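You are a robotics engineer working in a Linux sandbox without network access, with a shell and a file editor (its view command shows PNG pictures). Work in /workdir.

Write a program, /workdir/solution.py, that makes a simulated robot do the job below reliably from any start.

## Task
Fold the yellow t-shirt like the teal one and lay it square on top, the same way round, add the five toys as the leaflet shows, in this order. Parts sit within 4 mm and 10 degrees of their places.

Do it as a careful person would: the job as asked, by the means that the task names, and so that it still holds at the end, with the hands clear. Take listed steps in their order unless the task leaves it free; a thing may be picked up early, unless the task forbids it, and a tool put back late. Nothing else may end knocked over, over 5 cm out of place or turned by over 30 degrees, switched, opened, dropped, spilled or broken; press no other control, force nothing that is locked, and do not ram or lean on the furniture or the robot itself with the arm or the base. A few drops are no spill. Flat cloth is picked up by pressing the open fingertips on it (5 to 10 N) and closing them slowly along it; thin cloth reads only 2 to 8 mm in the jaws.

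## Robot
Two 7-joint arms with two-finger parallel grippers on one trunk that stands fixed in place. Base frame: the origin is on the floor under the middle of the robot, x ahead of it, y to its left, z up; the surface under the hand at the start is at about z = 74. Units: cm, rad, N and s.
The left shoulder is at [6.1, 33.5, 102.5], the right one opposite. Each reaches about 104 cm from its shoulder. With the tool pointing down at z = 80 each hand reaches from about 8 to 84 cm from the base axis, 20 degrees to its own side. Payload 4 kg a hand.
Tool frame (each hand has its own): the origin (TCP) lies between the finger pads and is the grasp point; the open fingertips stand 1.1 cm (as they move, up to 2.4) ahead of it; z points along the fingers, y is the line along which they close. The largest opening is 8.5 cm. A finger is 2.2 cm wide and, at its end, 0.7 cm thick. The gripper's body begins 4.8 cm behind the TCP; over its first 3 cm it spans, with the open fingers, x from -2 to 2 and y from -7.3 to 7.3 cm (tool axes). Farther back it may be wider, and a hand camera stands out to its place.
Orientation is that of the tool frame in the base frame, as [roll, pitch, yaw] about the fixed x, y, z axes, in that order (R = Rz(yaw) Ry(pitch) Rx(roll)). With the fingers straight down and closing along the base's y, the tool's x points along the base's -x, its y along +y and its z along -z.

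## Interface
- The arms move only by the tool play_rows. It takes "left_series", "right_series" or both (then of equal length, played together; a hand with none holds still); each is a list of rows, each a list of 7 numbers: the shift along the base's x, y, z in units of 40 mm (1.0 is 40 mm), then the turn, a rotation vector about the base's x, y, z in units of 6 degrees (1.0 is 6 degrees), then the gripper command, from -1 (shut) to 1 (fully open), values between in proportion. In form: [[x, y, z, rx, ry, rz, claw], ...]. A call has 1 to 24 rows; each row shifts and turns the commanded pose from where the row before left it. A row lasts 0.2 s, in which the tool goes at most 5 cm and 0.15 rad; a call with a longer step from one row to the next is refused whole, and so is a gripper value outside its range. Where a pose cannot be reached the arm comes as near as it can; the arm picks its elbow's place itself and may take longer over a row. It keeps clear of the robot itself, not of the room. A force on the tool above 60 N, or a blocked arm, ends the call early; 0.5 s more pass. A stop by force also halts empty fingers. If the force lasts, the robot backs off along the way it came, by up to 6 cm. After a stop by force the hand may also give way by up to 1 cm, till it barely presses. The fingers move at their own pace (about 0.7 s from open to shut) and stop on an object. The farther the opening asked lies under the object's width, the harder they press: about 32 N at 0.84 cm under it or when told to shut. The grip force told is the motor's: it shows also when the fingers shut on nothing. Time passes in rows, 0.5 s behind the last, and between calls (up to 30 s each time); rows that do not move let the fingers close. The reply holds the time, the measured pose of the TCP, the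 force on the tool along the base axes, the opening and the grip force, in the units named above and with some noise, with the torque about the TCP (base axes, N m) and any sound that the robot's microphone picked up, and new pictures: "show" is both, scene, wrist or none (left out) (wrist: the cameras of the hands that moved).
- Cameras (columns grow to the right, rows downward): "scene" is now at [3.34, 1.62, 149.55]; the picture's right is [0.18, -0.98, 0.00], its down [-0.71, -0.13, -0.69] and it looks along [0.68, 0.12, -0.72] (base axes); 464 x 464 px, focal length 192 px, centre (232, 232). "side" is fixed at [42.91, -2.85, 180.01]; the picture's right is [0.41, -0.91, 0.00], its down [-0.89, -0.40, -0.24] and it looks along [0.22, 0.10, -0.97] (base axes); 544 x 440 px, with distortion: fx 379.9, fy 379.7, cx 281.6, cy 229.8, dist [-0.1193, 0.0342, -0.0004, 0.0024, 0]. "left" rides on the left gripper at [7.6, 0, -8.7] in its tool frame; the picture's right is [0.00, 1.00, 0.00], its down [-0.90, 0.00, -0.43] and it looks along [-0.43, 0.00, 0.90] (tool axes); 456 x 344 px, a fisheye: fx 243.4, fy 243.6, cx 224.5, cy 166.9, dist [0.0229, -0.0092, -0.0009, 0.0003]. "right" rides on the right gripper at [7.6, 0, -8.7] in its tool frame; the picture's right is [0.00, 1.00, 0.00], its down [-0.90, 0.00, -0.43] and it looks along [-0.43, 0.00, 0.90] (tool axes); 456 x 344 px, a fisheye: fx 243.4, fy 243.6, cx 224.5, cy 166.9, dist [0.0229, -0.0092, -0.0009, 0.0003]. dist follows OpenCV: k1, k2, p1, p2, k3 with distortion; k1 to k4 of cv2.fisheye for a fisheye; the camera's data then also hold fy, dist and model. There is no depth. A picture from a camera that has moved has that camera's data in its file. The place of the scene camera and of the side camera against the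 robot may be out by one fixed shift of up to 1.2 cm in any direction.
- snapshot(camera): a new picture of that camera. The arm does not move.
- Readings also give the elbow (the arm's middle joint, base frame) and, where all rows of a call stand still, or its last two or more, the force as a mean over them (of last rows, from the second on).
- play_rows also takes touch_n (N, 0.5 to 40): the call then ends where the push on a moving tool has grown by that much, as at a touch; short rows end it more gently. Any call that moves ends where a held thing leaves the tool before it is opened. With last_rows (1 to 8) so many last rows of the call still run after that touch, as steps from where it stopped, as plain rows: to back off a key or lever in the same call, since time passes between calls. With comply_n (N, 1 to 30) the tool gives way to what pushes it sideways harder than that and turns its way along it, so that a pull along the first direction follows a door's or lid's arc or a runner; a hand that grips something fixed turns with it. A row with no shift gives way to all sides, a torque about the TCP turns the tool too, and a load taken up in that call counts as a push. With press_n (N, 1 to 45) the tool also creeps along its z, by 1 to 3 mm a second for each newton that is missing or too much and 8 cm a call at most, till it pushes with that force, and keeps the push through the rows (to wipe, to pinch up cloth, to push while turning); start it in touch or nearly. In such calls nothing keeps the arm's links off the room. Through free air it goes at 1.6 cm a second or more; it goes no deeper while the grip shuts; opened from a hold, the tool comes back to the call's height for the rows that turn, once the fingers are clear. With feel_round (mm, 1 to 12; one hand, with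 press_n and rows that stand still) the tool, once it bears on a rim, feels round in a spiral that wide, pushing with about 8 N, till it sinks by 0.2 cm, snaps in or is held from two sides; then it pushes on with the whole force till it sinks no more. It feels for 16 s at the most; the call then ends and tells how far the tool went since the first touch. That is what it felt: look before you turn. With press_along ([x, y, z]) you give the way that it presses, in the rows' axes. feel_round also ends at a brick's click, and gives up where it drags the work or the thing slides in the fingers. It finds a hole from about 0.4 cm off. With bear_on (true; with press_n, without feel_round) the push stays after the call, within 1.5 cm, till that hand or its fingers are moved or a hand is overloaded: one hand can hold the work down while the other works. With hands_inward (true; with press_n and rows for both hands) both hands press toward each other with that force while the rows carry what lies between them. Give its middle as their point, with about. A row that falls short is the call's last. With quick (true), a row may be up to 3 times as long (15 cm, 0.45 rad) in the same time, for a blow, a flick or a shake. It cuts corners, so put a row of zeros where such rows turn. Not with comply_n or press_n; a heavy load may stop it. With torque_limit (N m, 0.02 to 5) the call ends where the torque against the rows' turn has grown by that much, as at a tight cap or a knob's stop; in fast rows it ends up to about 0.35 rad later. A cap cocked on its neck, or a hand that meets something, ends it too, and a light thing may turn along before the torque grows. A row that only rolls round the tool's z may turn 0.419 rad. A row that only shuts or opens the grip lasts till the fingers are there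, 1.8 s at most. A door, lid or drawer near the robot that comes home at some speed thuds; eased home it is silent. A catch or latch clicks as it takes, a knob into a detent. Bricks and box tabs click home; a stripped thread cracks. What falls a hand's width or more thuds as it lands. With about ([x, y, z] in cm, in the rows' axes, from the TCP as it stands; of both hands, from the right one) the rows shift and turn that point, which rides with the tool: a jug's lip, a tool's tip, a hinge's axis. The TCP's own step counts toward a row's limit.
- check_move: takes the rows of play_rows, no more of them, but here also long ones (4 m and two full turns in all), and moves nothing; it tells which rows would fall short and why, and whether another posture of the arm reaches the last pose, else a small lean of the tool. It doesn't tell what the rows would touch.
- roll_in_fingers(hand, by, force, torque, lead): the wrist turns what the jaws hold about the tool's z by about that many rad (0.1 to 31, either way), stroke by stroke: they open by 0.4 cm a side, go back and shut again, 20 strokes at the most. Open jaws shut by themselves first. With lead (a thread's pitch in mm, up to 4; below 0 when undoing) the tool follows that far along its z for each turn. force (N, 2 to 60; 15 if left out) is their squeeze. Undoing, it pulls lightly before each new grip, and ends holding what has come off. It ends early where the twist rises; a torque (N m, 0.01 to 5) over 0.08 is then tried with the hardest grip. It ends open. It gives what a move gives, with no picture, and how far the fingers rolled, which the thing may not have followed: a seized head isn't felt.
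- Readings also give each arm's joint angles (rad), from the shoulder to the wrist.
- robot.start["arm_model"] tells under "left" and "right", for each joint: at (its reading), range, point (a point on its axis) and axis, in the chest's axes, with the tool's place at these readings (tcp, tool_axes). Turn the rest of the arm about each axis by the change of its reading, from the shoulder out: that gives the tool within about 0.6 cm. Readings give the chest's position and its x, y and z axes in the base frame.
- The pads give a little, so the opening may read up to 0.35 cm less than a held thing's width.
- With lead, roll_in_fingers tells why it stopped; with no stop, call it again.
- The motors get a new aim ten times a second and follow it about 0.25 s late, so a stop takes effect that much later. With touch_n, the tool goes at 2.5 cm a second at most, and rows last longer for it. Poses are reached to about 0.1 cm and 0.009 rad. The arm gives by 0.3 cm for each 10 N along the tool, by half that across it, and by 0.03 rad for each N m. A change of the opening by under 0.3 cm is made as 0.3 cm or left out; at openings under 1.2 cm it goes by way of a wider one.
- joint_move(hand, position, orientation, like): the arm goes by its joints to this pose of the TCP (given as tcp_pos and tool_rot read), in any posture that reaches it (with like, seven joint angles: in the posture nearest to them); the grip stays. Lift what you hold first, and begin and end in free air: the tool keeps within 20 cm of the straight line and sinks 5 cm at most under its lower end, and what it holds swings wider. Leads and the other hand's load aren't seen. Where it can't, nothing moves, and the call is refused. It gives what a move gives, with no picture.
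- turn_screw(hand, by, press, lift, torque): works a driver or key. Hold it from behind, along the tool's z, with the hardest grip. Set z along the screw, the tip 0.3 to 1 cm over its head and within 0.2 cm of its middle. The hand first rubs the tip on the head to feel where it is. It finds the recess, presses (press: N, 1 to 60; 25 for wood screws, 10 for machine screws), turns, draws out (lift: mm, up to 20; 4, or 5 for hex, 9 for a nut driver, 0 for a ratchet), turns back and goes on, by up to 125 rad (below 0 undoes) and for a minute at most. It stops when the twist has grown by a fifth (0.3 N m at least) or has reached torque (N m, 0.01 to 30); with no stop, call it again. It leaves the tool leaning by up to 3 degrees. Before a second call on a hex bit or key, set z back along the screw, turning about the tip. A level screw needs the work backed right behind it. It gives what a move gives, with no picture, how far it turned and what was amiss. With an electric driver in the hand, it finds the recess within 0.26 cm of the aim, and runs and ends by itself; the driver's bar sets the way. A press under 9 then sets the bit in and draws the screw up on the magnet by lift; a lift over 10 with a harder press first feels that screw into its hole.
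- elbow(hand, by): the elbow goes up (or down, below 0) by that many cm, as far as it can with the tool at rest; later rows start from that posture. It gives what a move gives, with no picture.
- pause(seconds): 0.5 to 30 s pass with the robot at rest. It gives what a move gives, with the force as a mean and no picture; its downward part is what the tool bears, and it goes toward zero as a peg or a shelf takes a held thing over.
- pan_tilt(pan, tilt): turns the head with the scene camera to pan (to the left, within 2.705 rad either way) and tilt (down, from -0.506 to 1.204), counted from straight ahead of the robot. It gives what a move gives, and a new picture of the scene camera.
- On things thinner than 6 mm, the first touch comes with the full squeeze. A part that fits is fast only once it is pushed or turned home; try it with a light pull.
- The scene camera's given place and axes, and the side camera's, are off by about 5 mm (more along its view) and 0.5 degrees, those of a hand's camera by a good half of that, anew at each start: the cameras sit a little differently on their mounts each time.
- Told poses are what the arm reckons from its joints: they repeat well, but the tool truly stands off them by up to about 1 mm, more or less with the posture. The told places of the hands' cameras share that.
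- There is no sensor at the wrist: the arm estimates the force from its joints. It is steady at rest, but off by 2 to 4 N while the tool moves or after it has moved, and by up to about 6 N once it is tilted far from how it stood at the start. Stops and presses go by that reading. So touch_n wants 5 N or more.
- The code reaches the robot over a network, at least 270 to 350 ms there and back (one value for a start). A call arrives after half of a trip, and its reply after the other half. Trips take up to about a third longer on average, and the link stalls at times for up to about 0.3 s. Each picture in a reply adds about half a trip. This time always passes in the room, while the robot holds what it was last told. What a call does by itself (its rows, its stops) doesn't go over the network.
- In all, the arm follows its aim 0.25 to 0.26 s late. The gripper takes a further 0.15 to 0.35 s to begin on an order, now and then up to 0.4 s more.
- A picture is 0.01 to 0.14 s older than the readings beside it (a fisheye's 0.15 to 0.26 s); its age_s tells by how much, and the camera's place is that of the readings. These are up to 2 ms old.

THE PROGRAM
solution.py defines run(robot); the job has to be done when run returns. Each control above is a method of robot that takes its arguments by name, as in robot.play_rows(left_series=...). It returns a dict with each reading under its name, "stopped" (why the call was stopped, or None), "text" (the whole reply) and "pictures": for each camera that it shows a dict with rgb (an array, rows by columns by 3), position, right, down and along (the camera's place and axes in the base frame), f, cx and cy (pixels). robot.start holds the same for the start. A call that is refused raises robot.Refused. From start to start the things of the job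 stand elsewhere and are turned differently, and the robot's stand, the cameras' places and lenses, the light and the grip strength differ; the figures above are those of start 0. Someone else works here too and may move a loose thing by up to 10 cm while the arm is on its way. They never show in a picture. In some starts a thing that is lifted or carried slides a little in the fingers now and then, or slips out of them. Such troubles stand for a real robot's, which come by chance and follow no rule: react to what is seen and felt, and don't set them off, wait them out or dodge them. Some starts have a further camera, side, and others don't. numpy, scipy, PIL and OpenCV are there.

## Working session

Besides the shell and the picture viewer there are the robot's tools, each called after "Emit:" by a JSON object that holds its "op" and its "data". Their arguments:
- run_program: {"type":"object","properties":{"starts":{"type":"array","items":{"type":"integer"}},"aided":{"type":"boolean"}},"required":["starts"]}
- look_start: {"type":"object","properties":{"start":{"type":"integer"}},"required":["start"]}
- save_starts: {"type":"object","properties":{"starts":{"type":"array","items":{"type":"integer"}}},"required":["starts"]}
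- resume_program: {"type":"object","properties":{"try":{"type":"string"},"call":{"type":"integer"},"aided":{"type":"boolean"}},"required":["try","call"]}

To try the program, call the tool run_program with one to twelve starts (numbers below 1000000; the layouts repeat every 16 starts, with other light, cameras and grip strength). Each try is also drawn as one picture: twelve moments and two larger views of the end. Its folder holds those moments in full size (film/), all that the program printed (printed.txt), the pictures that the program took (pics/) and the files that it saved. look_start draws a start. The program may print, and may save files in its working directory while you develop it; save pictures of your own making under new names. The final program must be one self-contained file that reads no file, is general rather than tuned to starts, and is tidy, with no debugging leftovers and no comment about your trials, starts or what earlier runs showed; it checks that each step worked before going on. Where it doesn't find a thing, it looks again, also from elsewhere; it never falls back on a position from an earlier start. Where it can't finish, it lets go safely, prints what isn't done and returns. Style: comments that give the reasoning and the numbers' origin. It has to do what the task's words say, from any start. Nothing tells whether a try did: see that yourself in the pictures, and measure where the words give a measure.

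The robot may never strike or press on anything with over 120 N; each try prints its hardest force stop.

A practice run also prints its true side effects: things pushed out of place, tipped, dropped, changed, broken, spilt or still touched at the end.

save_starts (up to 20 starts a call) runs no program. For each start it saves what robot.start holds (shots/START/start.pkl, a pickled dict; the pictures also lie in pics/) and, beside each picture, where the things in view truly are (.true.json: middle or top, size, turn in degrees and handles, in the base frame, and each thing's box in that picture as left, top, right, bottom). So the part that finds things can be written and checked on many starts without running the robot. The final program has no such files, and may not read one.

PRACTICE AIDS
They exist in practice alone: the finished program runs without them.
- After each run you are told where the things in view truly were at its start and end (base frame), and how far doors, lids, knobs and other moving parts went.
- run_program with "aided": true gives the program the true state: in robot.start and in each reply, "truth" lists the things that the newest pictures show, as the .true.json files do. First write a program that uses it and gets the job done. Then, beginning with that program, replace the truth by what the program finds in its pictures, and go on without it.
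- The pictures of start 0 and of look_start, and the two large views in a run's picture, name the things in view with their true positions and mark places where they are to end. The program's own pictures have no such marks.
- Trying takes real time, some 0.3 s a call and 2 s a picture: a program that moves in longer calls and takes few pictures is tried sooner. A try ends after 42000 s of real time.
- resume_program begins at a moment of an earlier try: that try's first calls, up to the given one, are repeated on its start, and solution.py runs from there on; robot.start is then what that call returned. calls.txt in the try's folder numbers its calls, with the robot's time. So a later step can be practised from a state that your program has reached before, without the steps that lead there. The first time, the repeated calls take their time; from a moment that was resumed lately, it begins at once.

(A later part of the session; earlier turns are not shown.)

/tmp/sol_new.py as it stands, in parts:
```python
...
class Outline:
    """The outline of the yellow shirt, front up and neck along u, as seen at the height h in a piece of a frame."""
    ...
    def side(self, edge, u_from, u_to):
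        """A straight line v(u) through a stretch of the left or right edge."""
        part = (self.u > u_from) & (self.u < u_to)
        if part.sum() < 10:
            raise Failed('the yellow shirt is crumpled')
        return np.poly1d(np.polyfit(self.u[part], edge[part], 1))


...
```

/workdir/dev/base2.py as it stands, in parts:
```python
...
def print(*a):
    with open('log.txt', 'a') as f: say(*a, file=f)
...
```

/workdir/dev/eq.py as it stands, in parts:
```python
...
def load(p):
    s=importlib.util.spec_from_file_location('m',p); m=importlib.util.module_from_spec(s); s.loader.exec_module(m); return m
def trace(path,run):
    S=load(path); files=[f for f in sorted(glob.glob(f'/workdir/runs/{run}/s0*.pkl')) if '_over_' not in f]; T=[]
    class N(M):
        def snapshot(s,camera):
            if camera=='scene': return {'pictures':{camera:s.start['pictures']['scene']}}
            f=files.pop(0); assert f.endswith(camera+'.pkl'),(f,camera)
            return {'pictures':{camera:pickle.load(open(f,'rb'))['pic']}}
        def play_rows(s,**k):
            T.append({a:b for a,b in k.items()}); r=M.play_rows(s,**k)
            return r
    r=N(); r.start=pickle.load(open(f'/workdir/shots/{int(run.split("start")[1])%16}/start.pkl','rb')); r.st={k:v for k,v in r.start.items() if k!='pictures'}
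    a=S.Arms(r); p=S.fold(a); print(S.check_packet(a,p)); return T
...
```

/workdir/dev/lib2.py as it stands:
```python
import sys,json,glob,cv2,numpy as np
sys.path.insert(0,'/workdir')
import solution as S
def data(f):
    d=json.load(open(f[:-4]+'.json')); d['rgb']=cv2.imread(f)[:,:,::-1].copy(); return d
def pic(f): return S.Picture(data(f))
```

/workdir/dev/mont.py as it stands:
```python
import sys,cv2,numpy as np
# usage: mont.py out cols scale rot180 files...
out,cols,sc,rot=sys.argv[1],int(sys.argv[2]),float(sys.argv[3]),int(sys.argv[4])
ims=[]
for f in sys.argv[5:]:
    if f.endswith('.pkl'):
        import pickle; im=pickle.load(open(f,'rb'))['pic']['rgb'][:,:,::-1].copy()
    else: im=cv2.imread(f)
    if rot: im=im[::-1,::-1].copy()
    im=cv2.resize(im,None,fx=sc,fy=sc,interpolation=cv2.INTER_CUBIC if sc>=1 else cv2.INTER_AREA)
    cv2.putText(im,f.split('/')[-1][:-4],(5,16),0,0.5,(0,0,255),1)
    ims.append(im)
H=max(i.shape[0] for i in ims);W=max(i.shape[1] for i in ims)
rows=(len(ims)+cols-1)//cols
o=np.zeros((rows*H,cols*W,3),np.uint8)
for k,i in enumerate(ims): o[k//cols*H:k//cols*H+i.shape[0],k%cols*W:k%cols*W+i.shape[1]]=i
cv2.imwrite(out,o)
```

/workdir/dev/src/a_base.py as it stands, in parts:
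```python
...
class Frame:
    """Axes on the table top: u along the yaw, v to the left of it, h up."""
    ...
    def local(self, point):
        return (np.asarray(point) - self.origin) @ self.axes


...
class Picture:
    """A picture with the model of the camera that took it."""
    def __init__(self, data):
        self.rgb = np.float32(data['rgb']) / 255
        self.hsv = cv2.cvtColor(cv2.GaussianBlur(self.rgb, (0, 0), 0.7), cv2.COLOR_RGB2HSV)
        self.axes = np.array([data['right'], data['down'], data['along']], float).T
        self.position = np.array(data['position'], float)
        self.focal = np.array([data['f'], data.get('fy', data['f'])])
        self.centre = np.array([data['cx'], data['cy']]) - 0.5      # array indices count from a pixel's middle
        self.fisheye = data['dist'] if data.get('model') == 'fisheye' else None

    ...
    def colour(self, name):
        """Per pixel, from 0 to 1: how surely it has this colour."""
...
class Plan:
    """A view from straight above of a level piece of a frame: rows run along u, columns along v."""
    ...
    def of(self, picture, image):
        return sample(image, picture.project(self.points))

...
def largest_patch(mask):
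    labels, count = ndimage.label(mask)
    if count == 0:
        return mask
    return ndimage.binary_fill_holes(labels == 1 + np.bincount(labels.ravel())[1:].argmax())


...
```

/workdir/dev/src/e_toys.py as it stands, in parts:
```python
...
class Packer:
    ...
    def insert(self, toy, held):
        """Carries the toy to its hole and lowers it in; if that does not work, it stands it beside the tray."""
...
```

View /workdir/view/a.png

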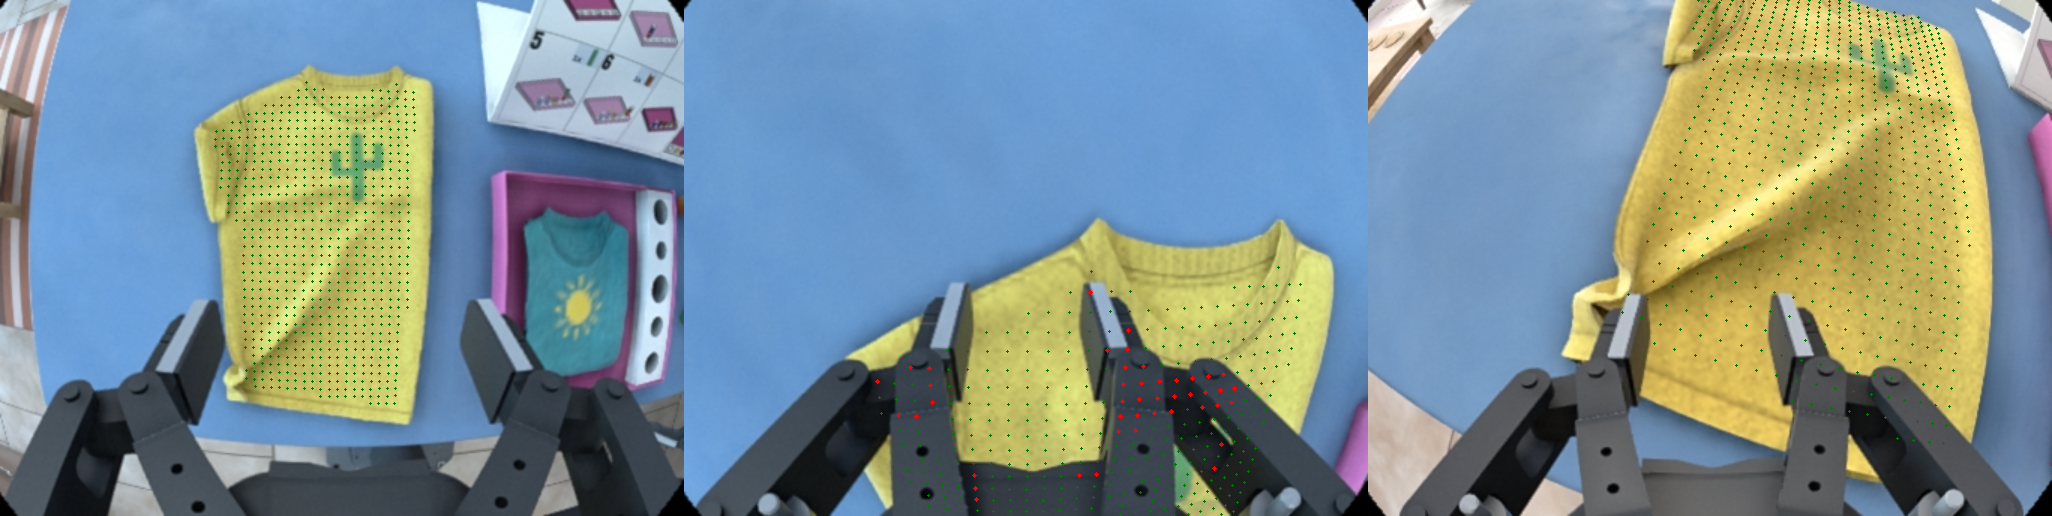

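```bash
cd /workdir; tail -42 runs/019_start208/calls.txt | tr '\n' ';'; d=runs/019_start208/pics; python3 dev/mont.py view/a.png 4 1 0 $d/{195,201,204,217,222,228,234,237,240,243,247,211}_right.png
python3 - <<'EOF'
import sys; sys.path.insert(0,'/workdir/dev')
from lib2 import *
import os
TRAYS={0:(65,-5.5),1:(55,-5.5),3:(55,-5.5),4:(55,-5.5),2:(60,-5.5),5:(60,-15.5),7:(60,-15.5),8:(60,-15.5),6:(60,-10.5),9:(60,-10.5),10:(55,-10.5),11:(65,-20.5),12:(50,-5.5),13:(50,-0.5),14:(50,-15.5),15:(55,-20.5)}
for d in sorted(glob.glob('/workdir/runs/019_*')):
    print(d[-3:],[os.path.basename(f)[:-4] for f in sorted(glob.glob(d+'/pics/*.png'))][4:17])
EOF
```

```text
192 402.8 s play_rows;193 404.6 s play_rows;194 408.0 s play_rows;195 409.3 s pause;196 409.6 s snapshot;197 415.8 s play_rows;198 417.1 s pause;199 417.4 s snapshot;200 420.8 s play_rows;201 422.1 s pause;202 422.4 s snapshot;203 426.2 s play_rows;204 427.6 s pause;205 427.9 s snapshot;206 429.9 s play_rows;207 431.2 s pause;208 431.6 s snapshot;209 432.1 s check_move;210 432.4 s check_move;211 432.7 s check_move;212 433.1 s check_move;213 433.4 s check_move;214 433.7 s check_move;215 434.0 s check_move;216 434.3 s check_move;217 434.6 s check_move;218 434.9 s check_move;219 435.3 s check_move;220 435.6 s check_move;221 435.9 s check_move;222 436.2 s check_move;223 436.5 s check_move;224 436.9 s check_move;225 437.2 s check_move;226 437.5 s check_move;227 437.8 s check_move;228 438.1 s check_move;229 438.4 s check_move;230 438.8 s check_move;231 439.1 s check_move;232 439.4 s check_move;233 441.6 s play_rows;208 ['007_right', '011_left', '016_left', '017_right', '032_left', '040_left', '041_right', '062_left', '065_right', '071_left', '072_right', '085_right', '089_right']
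209 ['007_right', '011_left', '016_left', '017_right', '032_left', '039_left', '040_right', '055_left', '059_right', '064_left', '065_right', '079_right', '083_right']
210 ['007_right', '011_left', '016_left', '017_right', '032_left', '039_left', '040_right', '055_left', '059_right', '064_left', '065_right', '078_right', '082_right']
212 ['007_right', '011_left', '016_left', '017_right', '032_left', '039_left', '040_right', '054_left', '058_right', '063_left', '064_right', '077_right', '080_right']
213 ['007_right', '011_left', '017_left', '018_right', '032_left', '039_left', '040_right', '045_left', '051_left', '053_right', '058_left', '064_left', '065_right']
214 ['007_right', '011_left', '016_left', '017_right', '032_left', '039_left', '040_right', '055_left', '059_right', '064_left', '065_right', '079_right', '082_right']
217 ['007_right', '011_left', '016_left', '017_right', '032_left', '039_left', '040_right', '055_left', '059_right', '064_left', '065_right', '078_right', '082_right']
218 ['007_right', '011_left', '016_left', '017_right', '031_left', '038_left', '039_right', '054_left', '058_right', '063_left', '064_right', '077_right', '080_right']
219 ['007_right', '011_left', '016_left', '017_right', '032_left', '038_left', '040_right', '054_left', '058_right', '063_left', '064_right', '077_right', '081_right']
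220 ['007_right', '011_left', '016_left', '017_right', '032_left', '039_left', '040_right', '055_left', '059_right', '064_left', '065_right', '084_right', '088_right']
221 ['007_right', '011_left', '016_left', '017_right', '032_left', '040_left', '041_right', '055_left', '059_right', '064_left', '065_right', '078_right', '082_right']
223 ['007_right', '011_left', '017_left', '018_right', '032_left', '038_left', '039_right', '053_left', '057_right', '062_left', '063_right', '076_right', '080_right']
```

View /workdir/view/a.png

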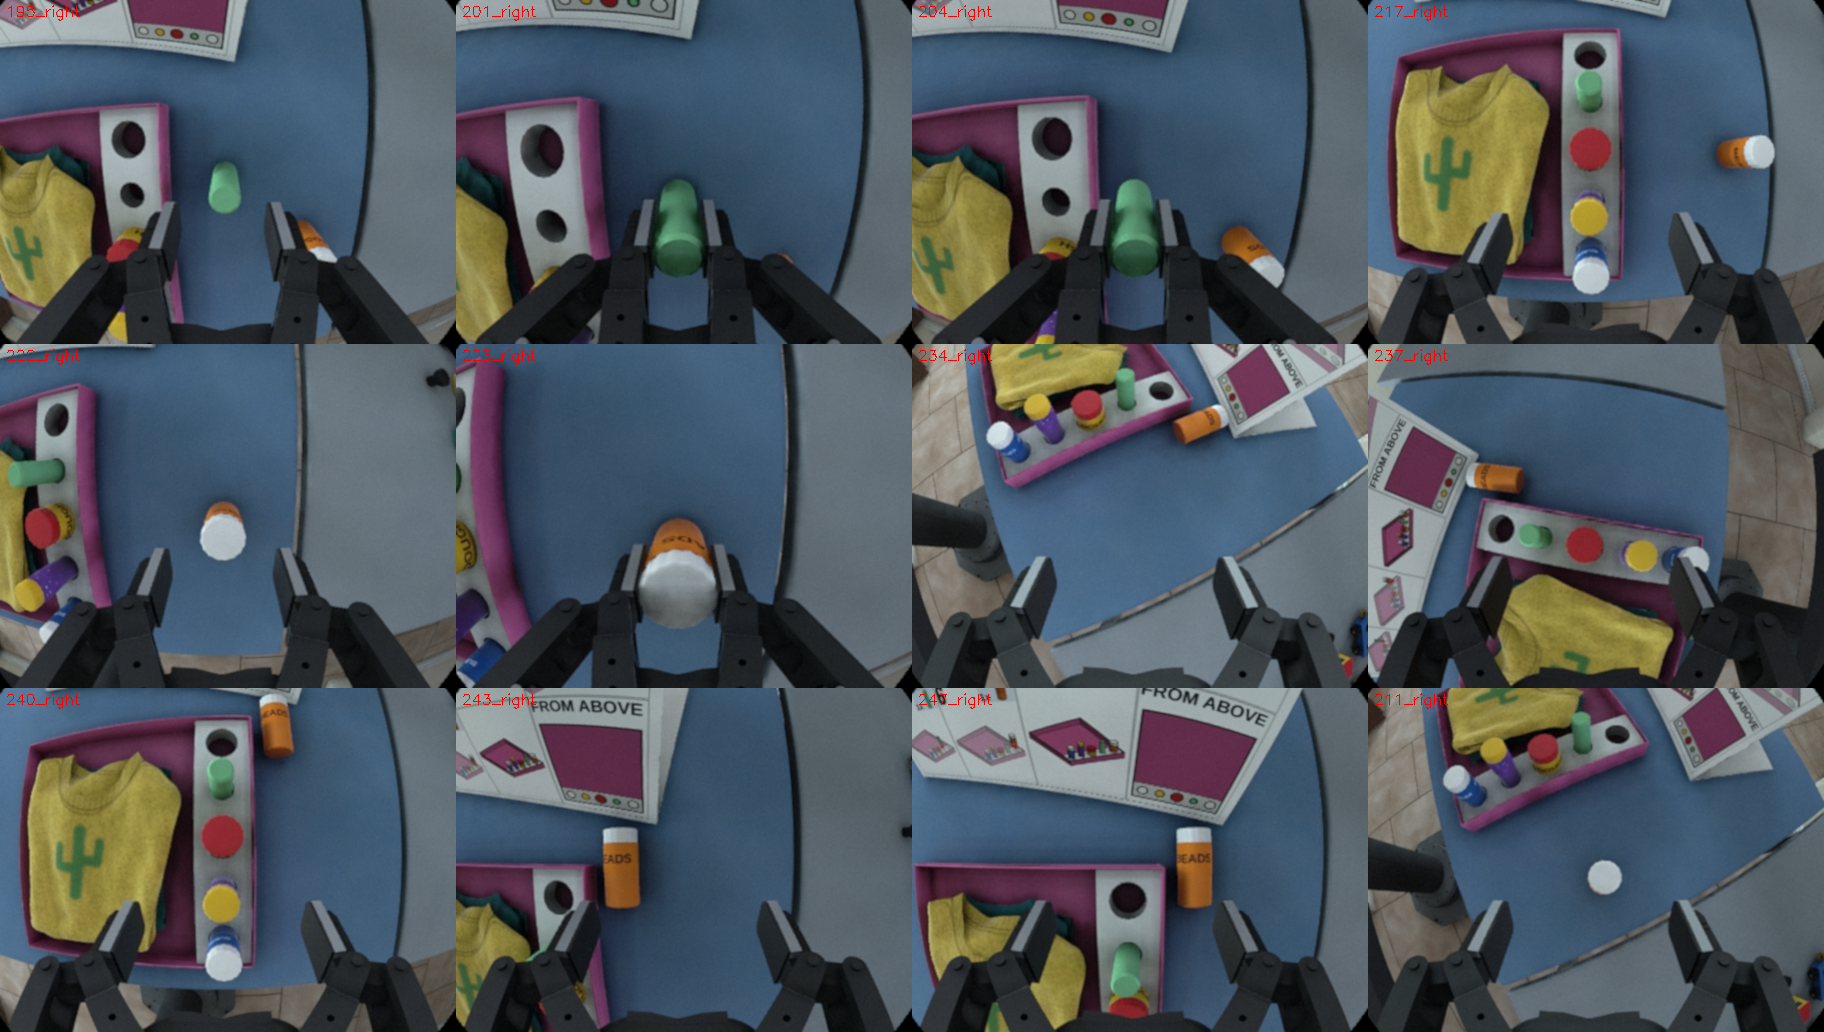

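```bash
cd /workdir; sed -n 178,192p runs/019_start208/calls.txt | tr '\n' ';'; cat > dev/stage2.py <<'EOF'
# stage2.py RUN stage(flip|tuck|end) COLS : top views from the pics of a final-build run
import sys,os; sys.path.insert(0,'/workdir/dev')
from lib2 import *
TRAYS={0:(65,-5.5),1:(55,-5.5),3:(55,-5.5),4:(55,-5.5),2:(60,-5.5),5:(60,-15.5),7:(60,-15.5),8:(60,-15.5),6:(60,-10.5),9:(60,-10.5),10:(55,-10.5),11:(65,-20.5),12:(50,-5.5),13:(50,-0.5),14:(50,-15.5),15:(55,-20.5)}
def stages(d):
    fs=[f for f in sorted(glob.glob(d+'/pics/*.png')) if not os.path.basename(f).startswith('000')]
    lefts=[f for f in fs if f.endswith('left.png')]; high=[f for f in lefts if data(f)['position'][2]>108]
    after=[f for f in fs if f>lefts[-1]]
    return dict(flat=high[0],flip=high[1] if len(high)>1 else None,tuck=high[-1] if len(high)>2 else None,end=after[1] if len(after)>1 else None)
if __name__=='__main__':
    run,stage,cols=sys.argv[1],sys.argv[2],int(sys.argv[3]); ims=[]
    for d in sorted(glob.glob(f'/workdir/runs/{run}_*')):
        n=int(d.split('start')[1]); t=TRAYS[n%16]; pile=S.Frame((t[0]-0.1,t[1]+3.2)); f=stages(d)[stage]
        if f is None: continue
        p=pic(f); bench=S.Frame((max(pile.origin[0]-17,46.5),pile.origin[1]+21.5))
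        plan=S.Plan(pile,(-16,16),(-14,14),4.8,0.07) if stage=='end' else S.Plan(bench,(-8,48),(-8,30),0.8,0.11)
        im=np.uint8(np.clip(plan.of(p,p.rgb)/np.percentile(p.rgb,97)*235,0,255))[::-1,::-1,::-1].copy()
        if stage=='end':
            c=lambda u,v:(int((14-v)/0.07),int((16-u)/0.07)); cv2.rectangle(im,c(11.45,9.45),c(-11.45,-9.45),(255,255,255),1); cv2.line(im,c(16,0),c(12,0),(255,255,255),1)
        cv2.putText(im,str(n),(4,18),0,0.6,(0,0,255),2); ims.append(im)
    while len(ims)%cols: ims.append(ims[0]*0)
    cv2.imwrite(f'/workdir/view/{stage}.png',np.vstack([np.hstack(ims[i:i+cols]) for i in range(0,len(ims),cols)]))
EOF
python3 dev/stage2.py 019 end 4; python3 dev/stage2.py 019 flip 6; python3 dev/stage2.py 019 tuck 6
```

```text
178 378.1 s snapshot;179 381.6 s play_rows;180 383.0 s pause;181 383.3 s snapshot;182 384.7 s check_move;183 387.8 s play_rows;184 389.1 s pause;185 389.5 s snapshot;186 389.9 s check_move;187 391.3 s play_rows;188 395.8 s play_rows;189 397.8 s play_rows;190 399.1 s pause;191 399.4 s snapshot;192 402.8 s play_rows;
```

View /workdir/view/end.png

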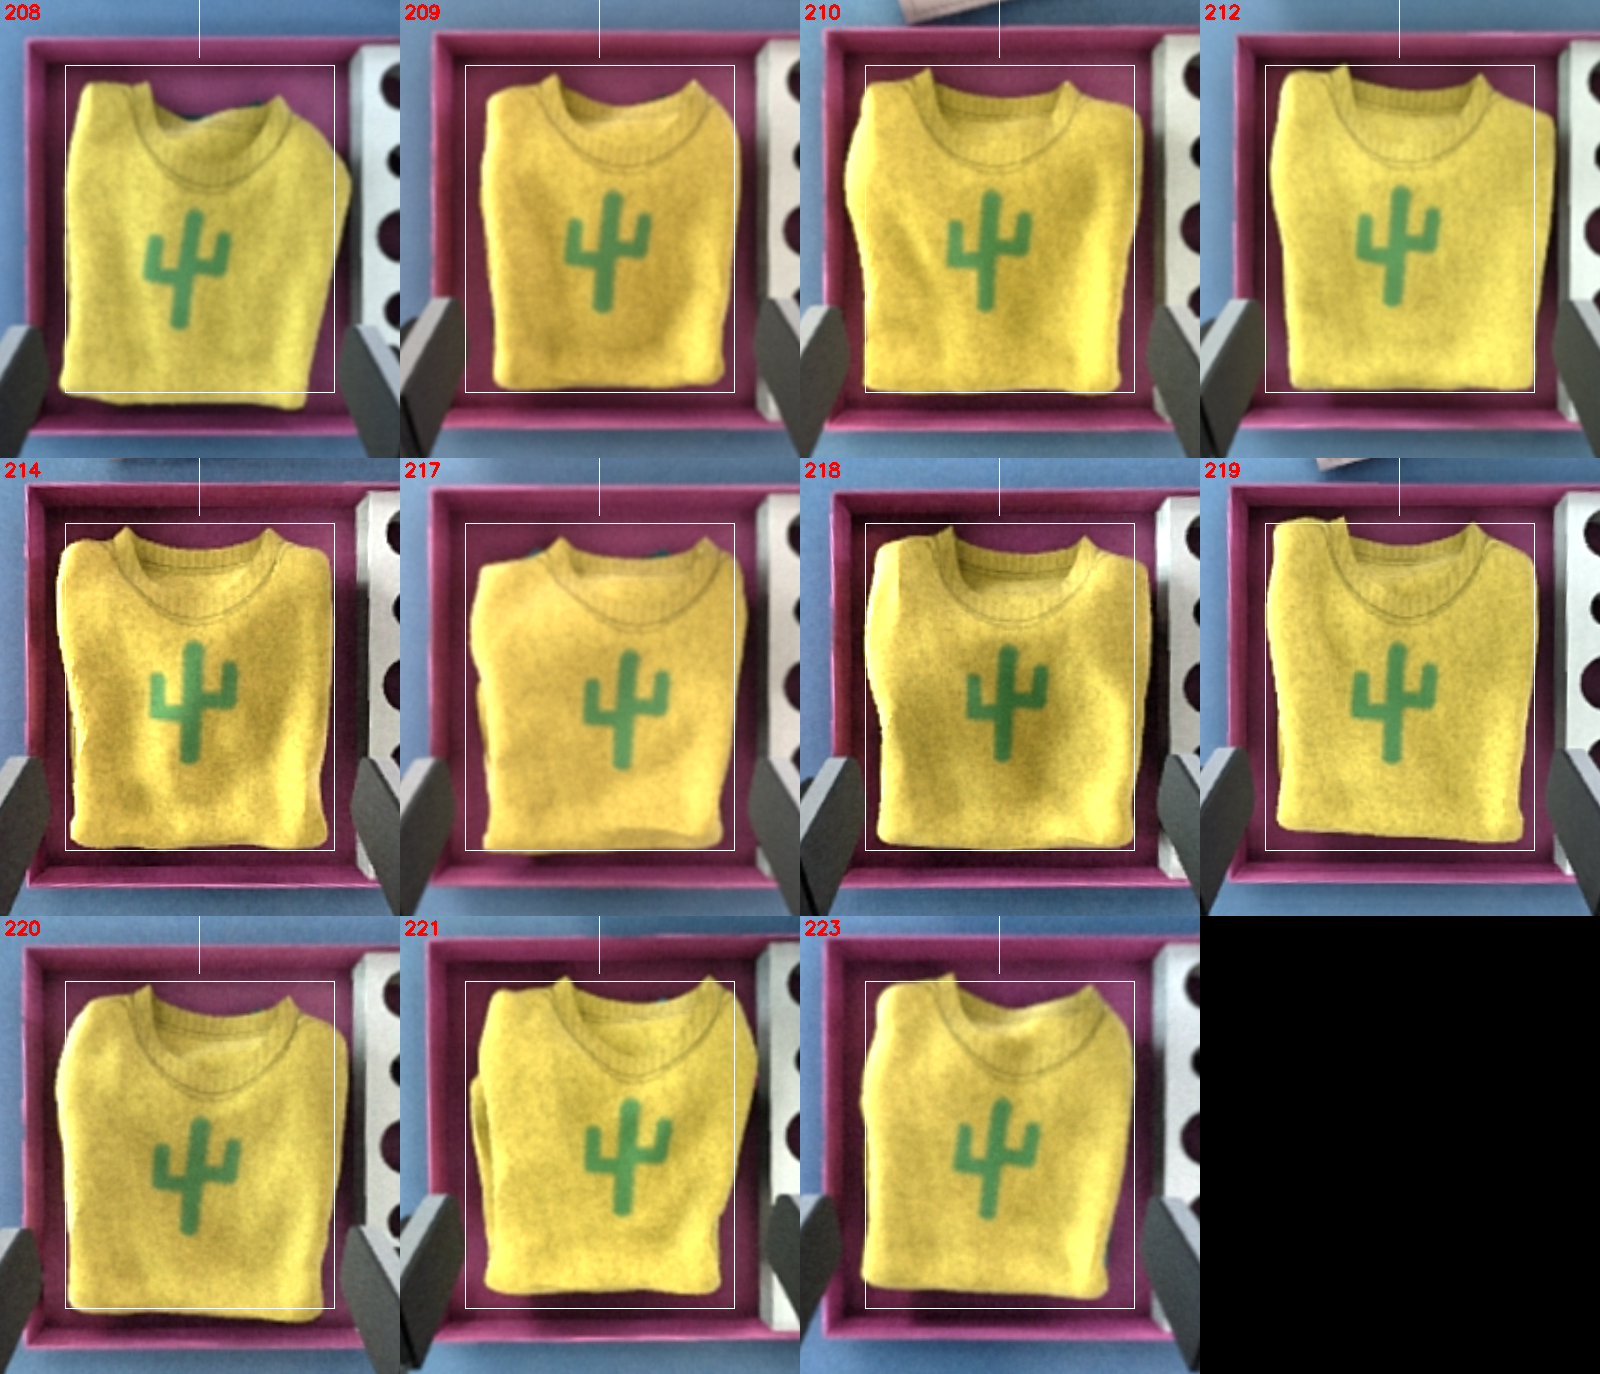

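View /workdir/view/flip.png

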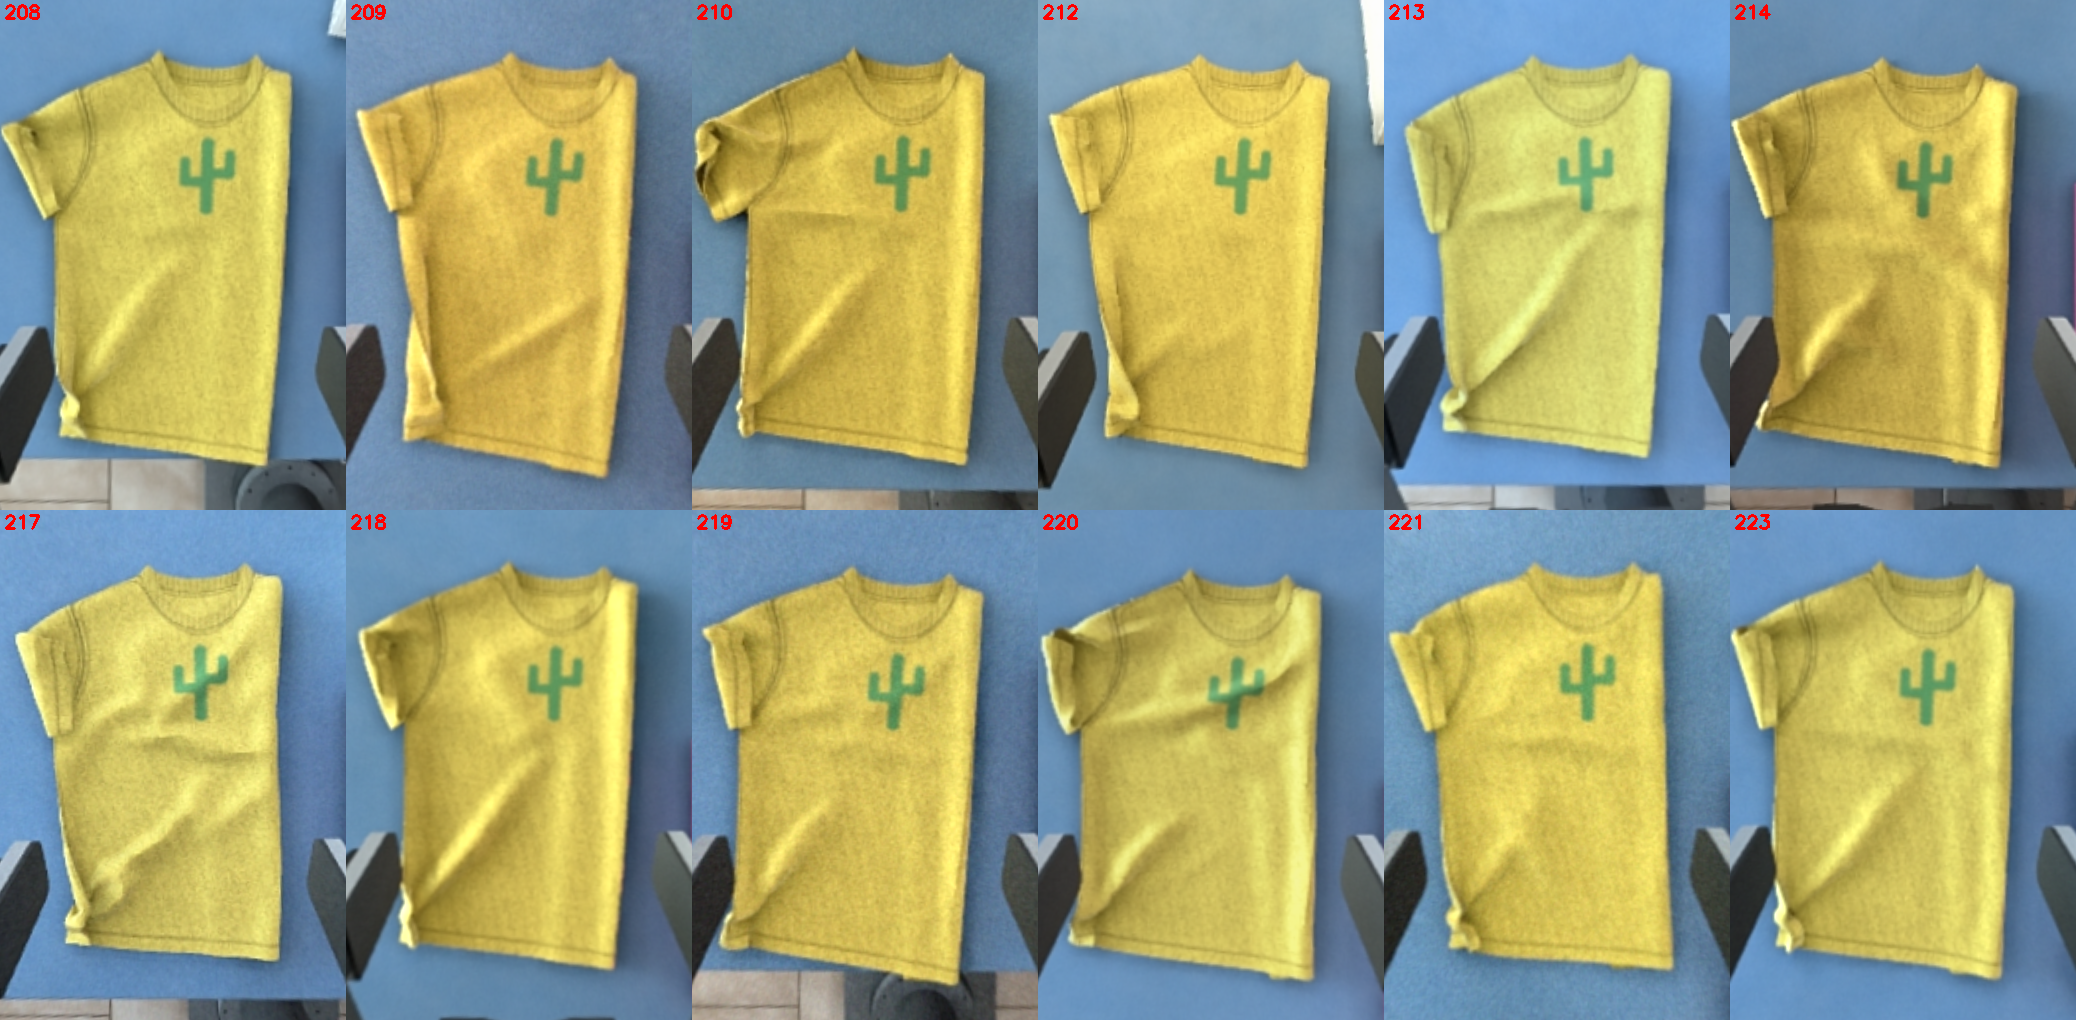

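View /workdir/view/tuck.png

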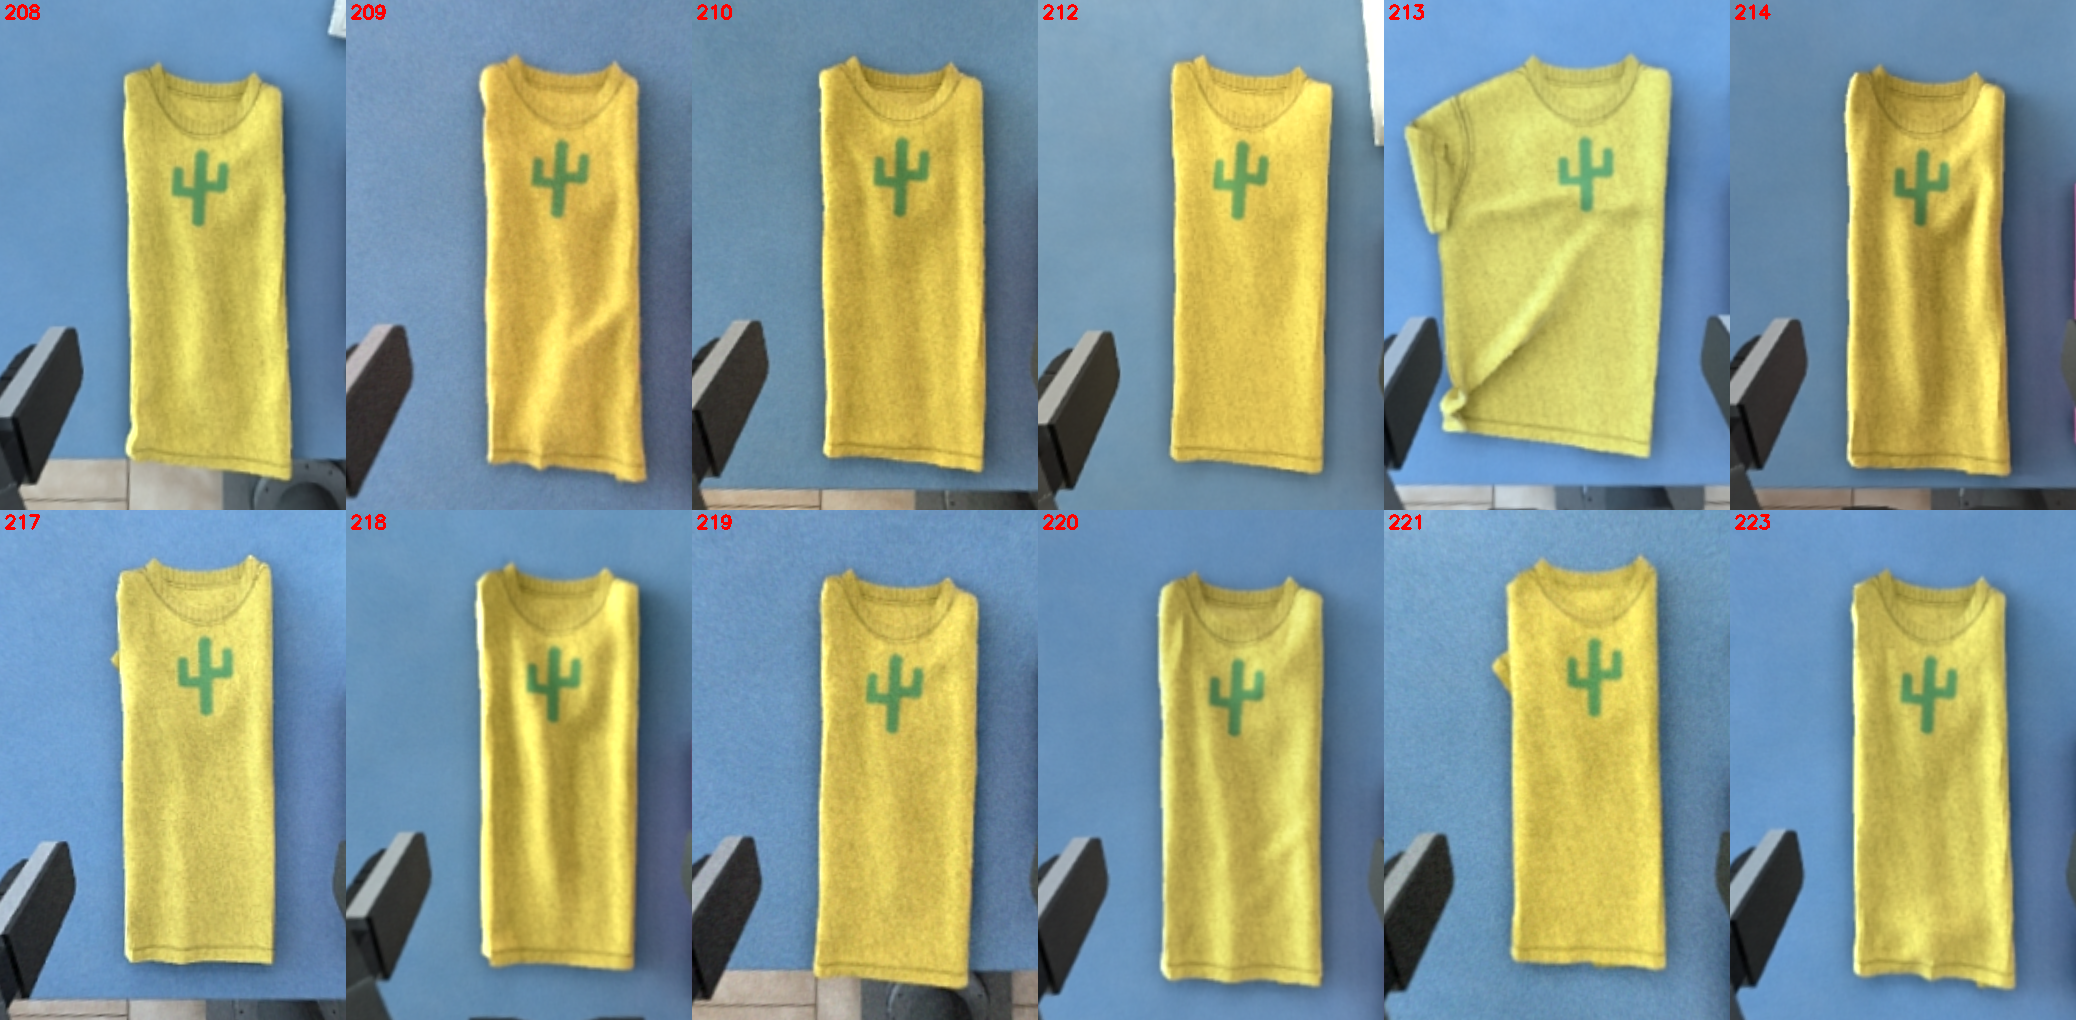

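```bash
cd /workdir; cat > dev/shear.py <<'EOF'
import sys,os,pickle; sys.path.insert(0,'/workdir/dev')
from stage2 import *
def get(d):
    if glob.glob(d+'/s0*.pkl'):
        f=lambda *t:next((S.Picture(pickle.load(open(g[-1],'rb'))['pic']) for x in t if (g:=sorted(glob.glob(f'{d}/s0*_{x}_*.pkl')))),None)
        if glob.glob(d+'/s0*_bench_*.pkl'):
            b=sorted(glob.glob(d+'/s0*_bench_*.pkl')); L=lambda x:S.Picture(pickle.load(open(x,'rb'))['pic'])
            return dict(flip=L(b[1]),tuck=L(b[-1]),end=f('end'))
        return dict(flip=f('flip'),tuck=f('tuck'),end=f('end'))
    return {k:(pic(v) if v else None) for k,v in stages(d).items()}
def cactus(p,frame,ur,vr,h):
    plan=S.Plan(frame,ur,vr,h,0.1); y=S.largest_patch(plan.of(p,p.colour('yellow'))>0.5); g=S.largest_patch(y&(plan.of(p,p.colour('green'))>0.5))
    q=frame.local(plan.points[g])[:,:2]; c=q.mean(0); lo,hi=np.percentile(q[:,0],[0.5,99.5])
    a=q[q[:,0]<lo+2].mean(0); b=q[q[:,0]>hi-1.2].mean(0); return c,np.degrees(np.arctan2(b[1]-a[1],b[0]-a[0]))
def slope(v,e,v0,v1):
    k=(v>v0)&(v<v1); return -np.degrees(np.arctan(np.polyfit(v[k],e[k],1)[0]))
def measure(d):
    n=int(d.split('start')[1]); t=TRAYS[n%16]; pile=S.Frame((t[0]-0.1,t[1]+3.2)); P=get(d)
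    if P['end'] is None or P['tuck'] is None: return None
    bench=S.Frame((max(pile.origin[0]-17,46.5),pile.origin[1]+21.5)); r={}
    s=S.Outline(P['flip'],bench,(-10,52),(-10,42),0.7); R=s.side(s.right,s.neck[0]-38,s.neck[0]-4); r['f_right']=s.neck[1]-R(s.neck[0]-5); r['f_yaw']=np.degrees(R[1]); r['f_hem']=slope(s.v,s.near,R(2)+2,R(2)+15)
    s=S.Outline(P['tuck'],bench,(-10,52),(-12,36),0.9); nu,nv=s.neck
    L,R=(s.side(e,nu-33,nu-5) for e in (s.left,s.right)); M=(L+R)/2; yaw=np.degrees(M[1])
    r.update(yaw=yaw,off=nv-M(nu),wid=(L-R)(nu-21),taper=(L-R)(nu-5)-(L-R)(nu-37),hem=slope(s.v,s.near,R(0)+1.5,L(0)-1.5)-yaw)
    tips=[(s.far[k].max(),s.v[k][s.far[k].argmax()]) for k in (abs(s.v-nv-5.5)<1.2,abs(s.v-nv+5.5)<1.2)]
    r['tips']=-np.degrees((tips[0][0]-tips[1][0])/11)-yaw
    c,a=cactus(P['tuck'],bench,(10,45),(-12,36),0.9); r['cac']=a-yaw; r['coff']=c[1]-M(c[0]); r['len']=nu-np.interp(M(0),s.v,s.near)
    s=S.Outline(P['end'],pile,(-20,20),(-18,18),4.8); c,a=cactus(P['end'],pile,(-14,14),(-14,14),5.5)
    L,R=(s.side(e,-9,7) for e in (s.left,s.right))
    r.update(Ecac=a,Eneck=s.neck[1],Eneck_u=s.neck[0],EL=np.degrees(L[1]),ER=np.degrees(R[1]),Enear=slope(s.v,s.near,-6,6),Emid=(L+R)(-9)/2,Ewn=(L-R)(-9),Ewf=(L-R)(7),Eu=np.median(s.near))
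    r['Erel']=s.neck[1]-(s.left.max()+s.right.min())/2
    return r
if __name__=='__main__':
    rows=[]
    for run in sys.argv[1:]:
        for d in sorted(glob.glob(f'/workdir/runs/{run}_*')):
            try: r=measure(d)
            except Exception as e: print(d,e); continue
            if r is None: continue
            if not rows: print(' '*8+' '.join(f'{k[:6]:>6}' for k in r))
            rows.append(r); print(run,f"{d.split('start')[1]:>4}"[:4],' '.join(f'{v:6.1f}' for v in r.values()))
    K=list(rows[0]); A=np.array([[r[k] for k in K] for r in rows]); print('mean    ',' '.join(f'{v:6.1f}' for v in A.mean(0))); print('sd      ',' '.join(f'{v:6.1f}' for v in A.std(0)))
    for e in ('Ecac','Eneck','Erel'): print(f'{e:8}',' '.join(f'{v:6.2f}' for v in np.corrcoef(A.T)[K.index(e)]))
    pickle.dump(rows,open('/tmp/rows.pkl','wb'))
EOF
python3 dev/shear.py 018 019
```

```text
        f_righ  f_yaw  f_hem    yaw    off    wid  taper    hem   tips    cac   coff    len   Ecac  Eneck Eneck_     EL     ER  Enear   Emid    Ewn    Ewf     Eu   Erel
018  112    9.2   -3.0  -10.3    1.1    0.7   16.7    1.1   -6.1   -3.2   -1.1    0.5   42.5   -6.3    0.8    8.9    1.2   -7.0   -0.5    1.7   16.7   19.0  -11.7   -0.3
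018  113    8.9   -1.7   -8.7    1.2   -0.3   16.4    0.1   -4.3   -5.4   -2.6    0.1   42.1   -4.6    0.2    8.4    5.2   -5.2   -0.8    0.8   16.4   19.3  -11.6   -0.6
018  114    9.6   -2.4   -9.1    0.3   -0.3   17.0   -0.3   -6.2   -3.4   -3.6   -0.2   42.6   -4.0   -0.8    9.1    5.6   -6.1   -0.2   -0.5   15.8   19.1  -10.8   -0.3
018  115    9.0   -2.4   -7.2    0.5    0.0   16.7   -0.2   -4.7   -3.6   -2.6    0.5   41.5   -2.7    0.4    9.0    3.5   -4.3    0.2    0.2   17.4   19.6  -11.4    0.2
018  117    9.1   -3.2   -9.6    1.9   -0.1   16.8   -0.5   -7.9   -5.1   -2.1   -0.0   41.9   -5.6   -0.6    9.3    2.3   -7.1   -1.6    0.5   16.9   19.6  -10.6   -0.7
018  119    9.0   -2.3   -9.3    0.4    0.0   16.5    0.7   -5.2   -2.4   -2.4    0.5   42.6   -2.4    0.4    8.9    6.6   -6.3    1.8    0.4   16.3   19.9  -10.4    0.0
018  120    8.4   -1.5  -10.2    0.6   -0.5   16.9   -1.0   -7.7   -5.8   -3.4    0.1   42.3   -7.0   -0.8    9.3    3.2   -7.9   -0.9    0.7   17.0   20.1  -11.2   -1.3
018  123    8.8   -3.2  -12.8   -1.7    0.3   16.2    0.7   -2.7   -2.4    0.1    0.5   42.3   -3.8    0.2    9.9    0.2   -3.8   -2.2    0.9   16.5   17.6  -10.4   -0.2
018  124    9.0   -1.3   -9.3    1.3   -0.8   16.9   -0.5   -6.6   -2.3   -1.8   -1.0   43.2   -3.7   -1.4    8.2    3.3   -6.8    1.1    0.0   16.2   19.0  -11.6   -1.0
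018  125    9.1   -1.0  -10.0   -0.5   -0.0   16.7   -0.2   -5.5   -5.7   -1.7    0.8   42.0   -1.9   -0.0    8.5    3.1   -6.1   -1.3   -0.1   16.9   19.5  -11.2    0.5
018  126    9.1    1.8   -3.5    1.9   -1.4   16.3    0.1   -3.0   -0.9   -3.0   -1.2   42.0   -2.5   -2.0    9.1    5.7   -6.2   -2.0   -0.8   16.2   19.5  -11.0   -1.2
018  127    8.7   -2.7  -12.3   -0.2    0.4   17.1    0.2   -9.8   -8.2   -5.3    1.5   42.1   -5.7    0.8    9.2    5.7   -1.8   -1.4    0.0   17.5   19.6  -10.8    0.4
019  208    9.2   -3.5  -10.1    1.3   -0.2   16.8   -0.0   -8.4   -6.5   -4.0    0.6   42.0   -8.5   -0.0    8.1   -0.7   -6.4   -0.4    0.5   17.8   19.4  -12.2    0.4
019  209    8.3   -3.7  -12.3    0.4   -0.3   16.4    0.2   -7.3   -4.6   -4.3    0.3   42.9   -5.7   -1.4    8.6    3.8   -4.9    0.7   -0.6   15.6   18.1  -10.8   -0.7
019  210    9.0   -2.0  -10.2    0.8    0.1   17.4    0.2   -7.7   -6.0   -2.3    0.2   42.2   -3.6    0.4    9.0    6.4   -8.0    0.6    0.6   17.0   21.0  -11.2    0.0
019  212    8.8   -2.9  -11.3   -0.5    0.4   16.4    0.9   -6.2   -6.8   -3.5    1.2   42.4   -4.6   -0.2    9.6    5.3   -7.2    0.1   -0.8   16.9   20.4  -11.0    0.8
019  214    9.2   -2.6  -10.1    0.3   -0.1   16.6   -0.6   -3.6   -4.5   -2.8    0.5   41.8   -2.3    0.2    9.4    5.5   -3.9    0.7    0.1   16.7   19.3  -11.0   -0.2
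019  217    8.8    0.5   -4.8    1.2   -1.0   16.1    0.3   -1.3   -0.1   -0.9   -1.0   42.3   -4.2   -2.2    8.7    5.2   -7.5    1.6   -0.4   15.8   19.3  -11.2   -1.5
019  218    8.8   -3.3   -8.6   -0.2    0.4   16.7    0.5   -2.7   -3.0   -0.8    0.7   41.6   -3.5   -1.0    9.2    5.1   -5.5    0.4   -0.7   17.3   20.3  -11.0   -0.4
019  219    8.9   -3.5  -12.9   -0.9    0.4   16.6    0.3   -5.8   -3.2   -2.5    0.6   42.9   -3.3    0.2   10.0    3.9   -6.4   -3.2    0.0   16.2   19.0  -10.2    0.4
019  220    8.8   -1.2   -9.5    0.1    0.0   16.8    0.9   -2.5   -4.3   -4.4    0.6   42.3   -6.5   -1.0    8.9    2.3   -7.6   -3.6    0.2   17.5   20.3  -11.6   -0.7
019  221    8.5    1.5   -5.2    2.0   -1.3   16.0    0.5   -4.7    0.1   -3.0   -1.4   42.4   -4.6   -2.6    9.9    4.6  -13.1    0.7   -0.0   15.4   20.4  -10.2   -1.5
019  223    9.3   -1.7   -9.6    0.9   -0.5   16.4   -1.0   -6.8   -6.1   -4.2    0.2   42.2   -7.7   -0.8    9.7    0.1   -8.8   -2.8    1.0   16.6   19.1  -10.2   -0.9
mean        8.9   -2.0   -9.4    0.5   -0.2   16.6    0.1   -5.5   -4.1   -2.7    0.2   42.3   -4.6   -0.5    9.1    3.8   -6.4   -0.6    0.2   16.6   19.5  -11.0   -0.4
sd          0.3    1.5    2.3    0.9    0.5    0.3    0.6    2.1    2.1    1.3    0.7    0.4    1.8    0.9    0.5    2.0    2.1    1.5    0.6    0.6    0.7    0.5    0.7
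Ecac       0.16   0.21   0.24  -0.25  -0.02  -0.11   0.12   0.46   0.42   0.48  -0.12  -0.08   1.00   0.05   0.08   0.62   0.24   0.30  -0.41  -0.29   0.05   0.24   0.18
Eneck      0.29  -0.68  -0.64  -0.47   0.82   0.50   0.11  -0.35  -0.60   0.02   0.80  -0.20   0.05   1.00  -0.02  -0.10   0.57  -0.15   0.50   0.56  -0.05  -0.16   0.79
Erel       0.26  -0.63  -0.60  -0.60   0.76   0.39   0.26  -0.32  -0.57  -0.10   0.83  -0.15   0.18   0.79   0.00   0.00   0.50  -0.09  -0.02   0.51   0.04  -0.10   1.00
```

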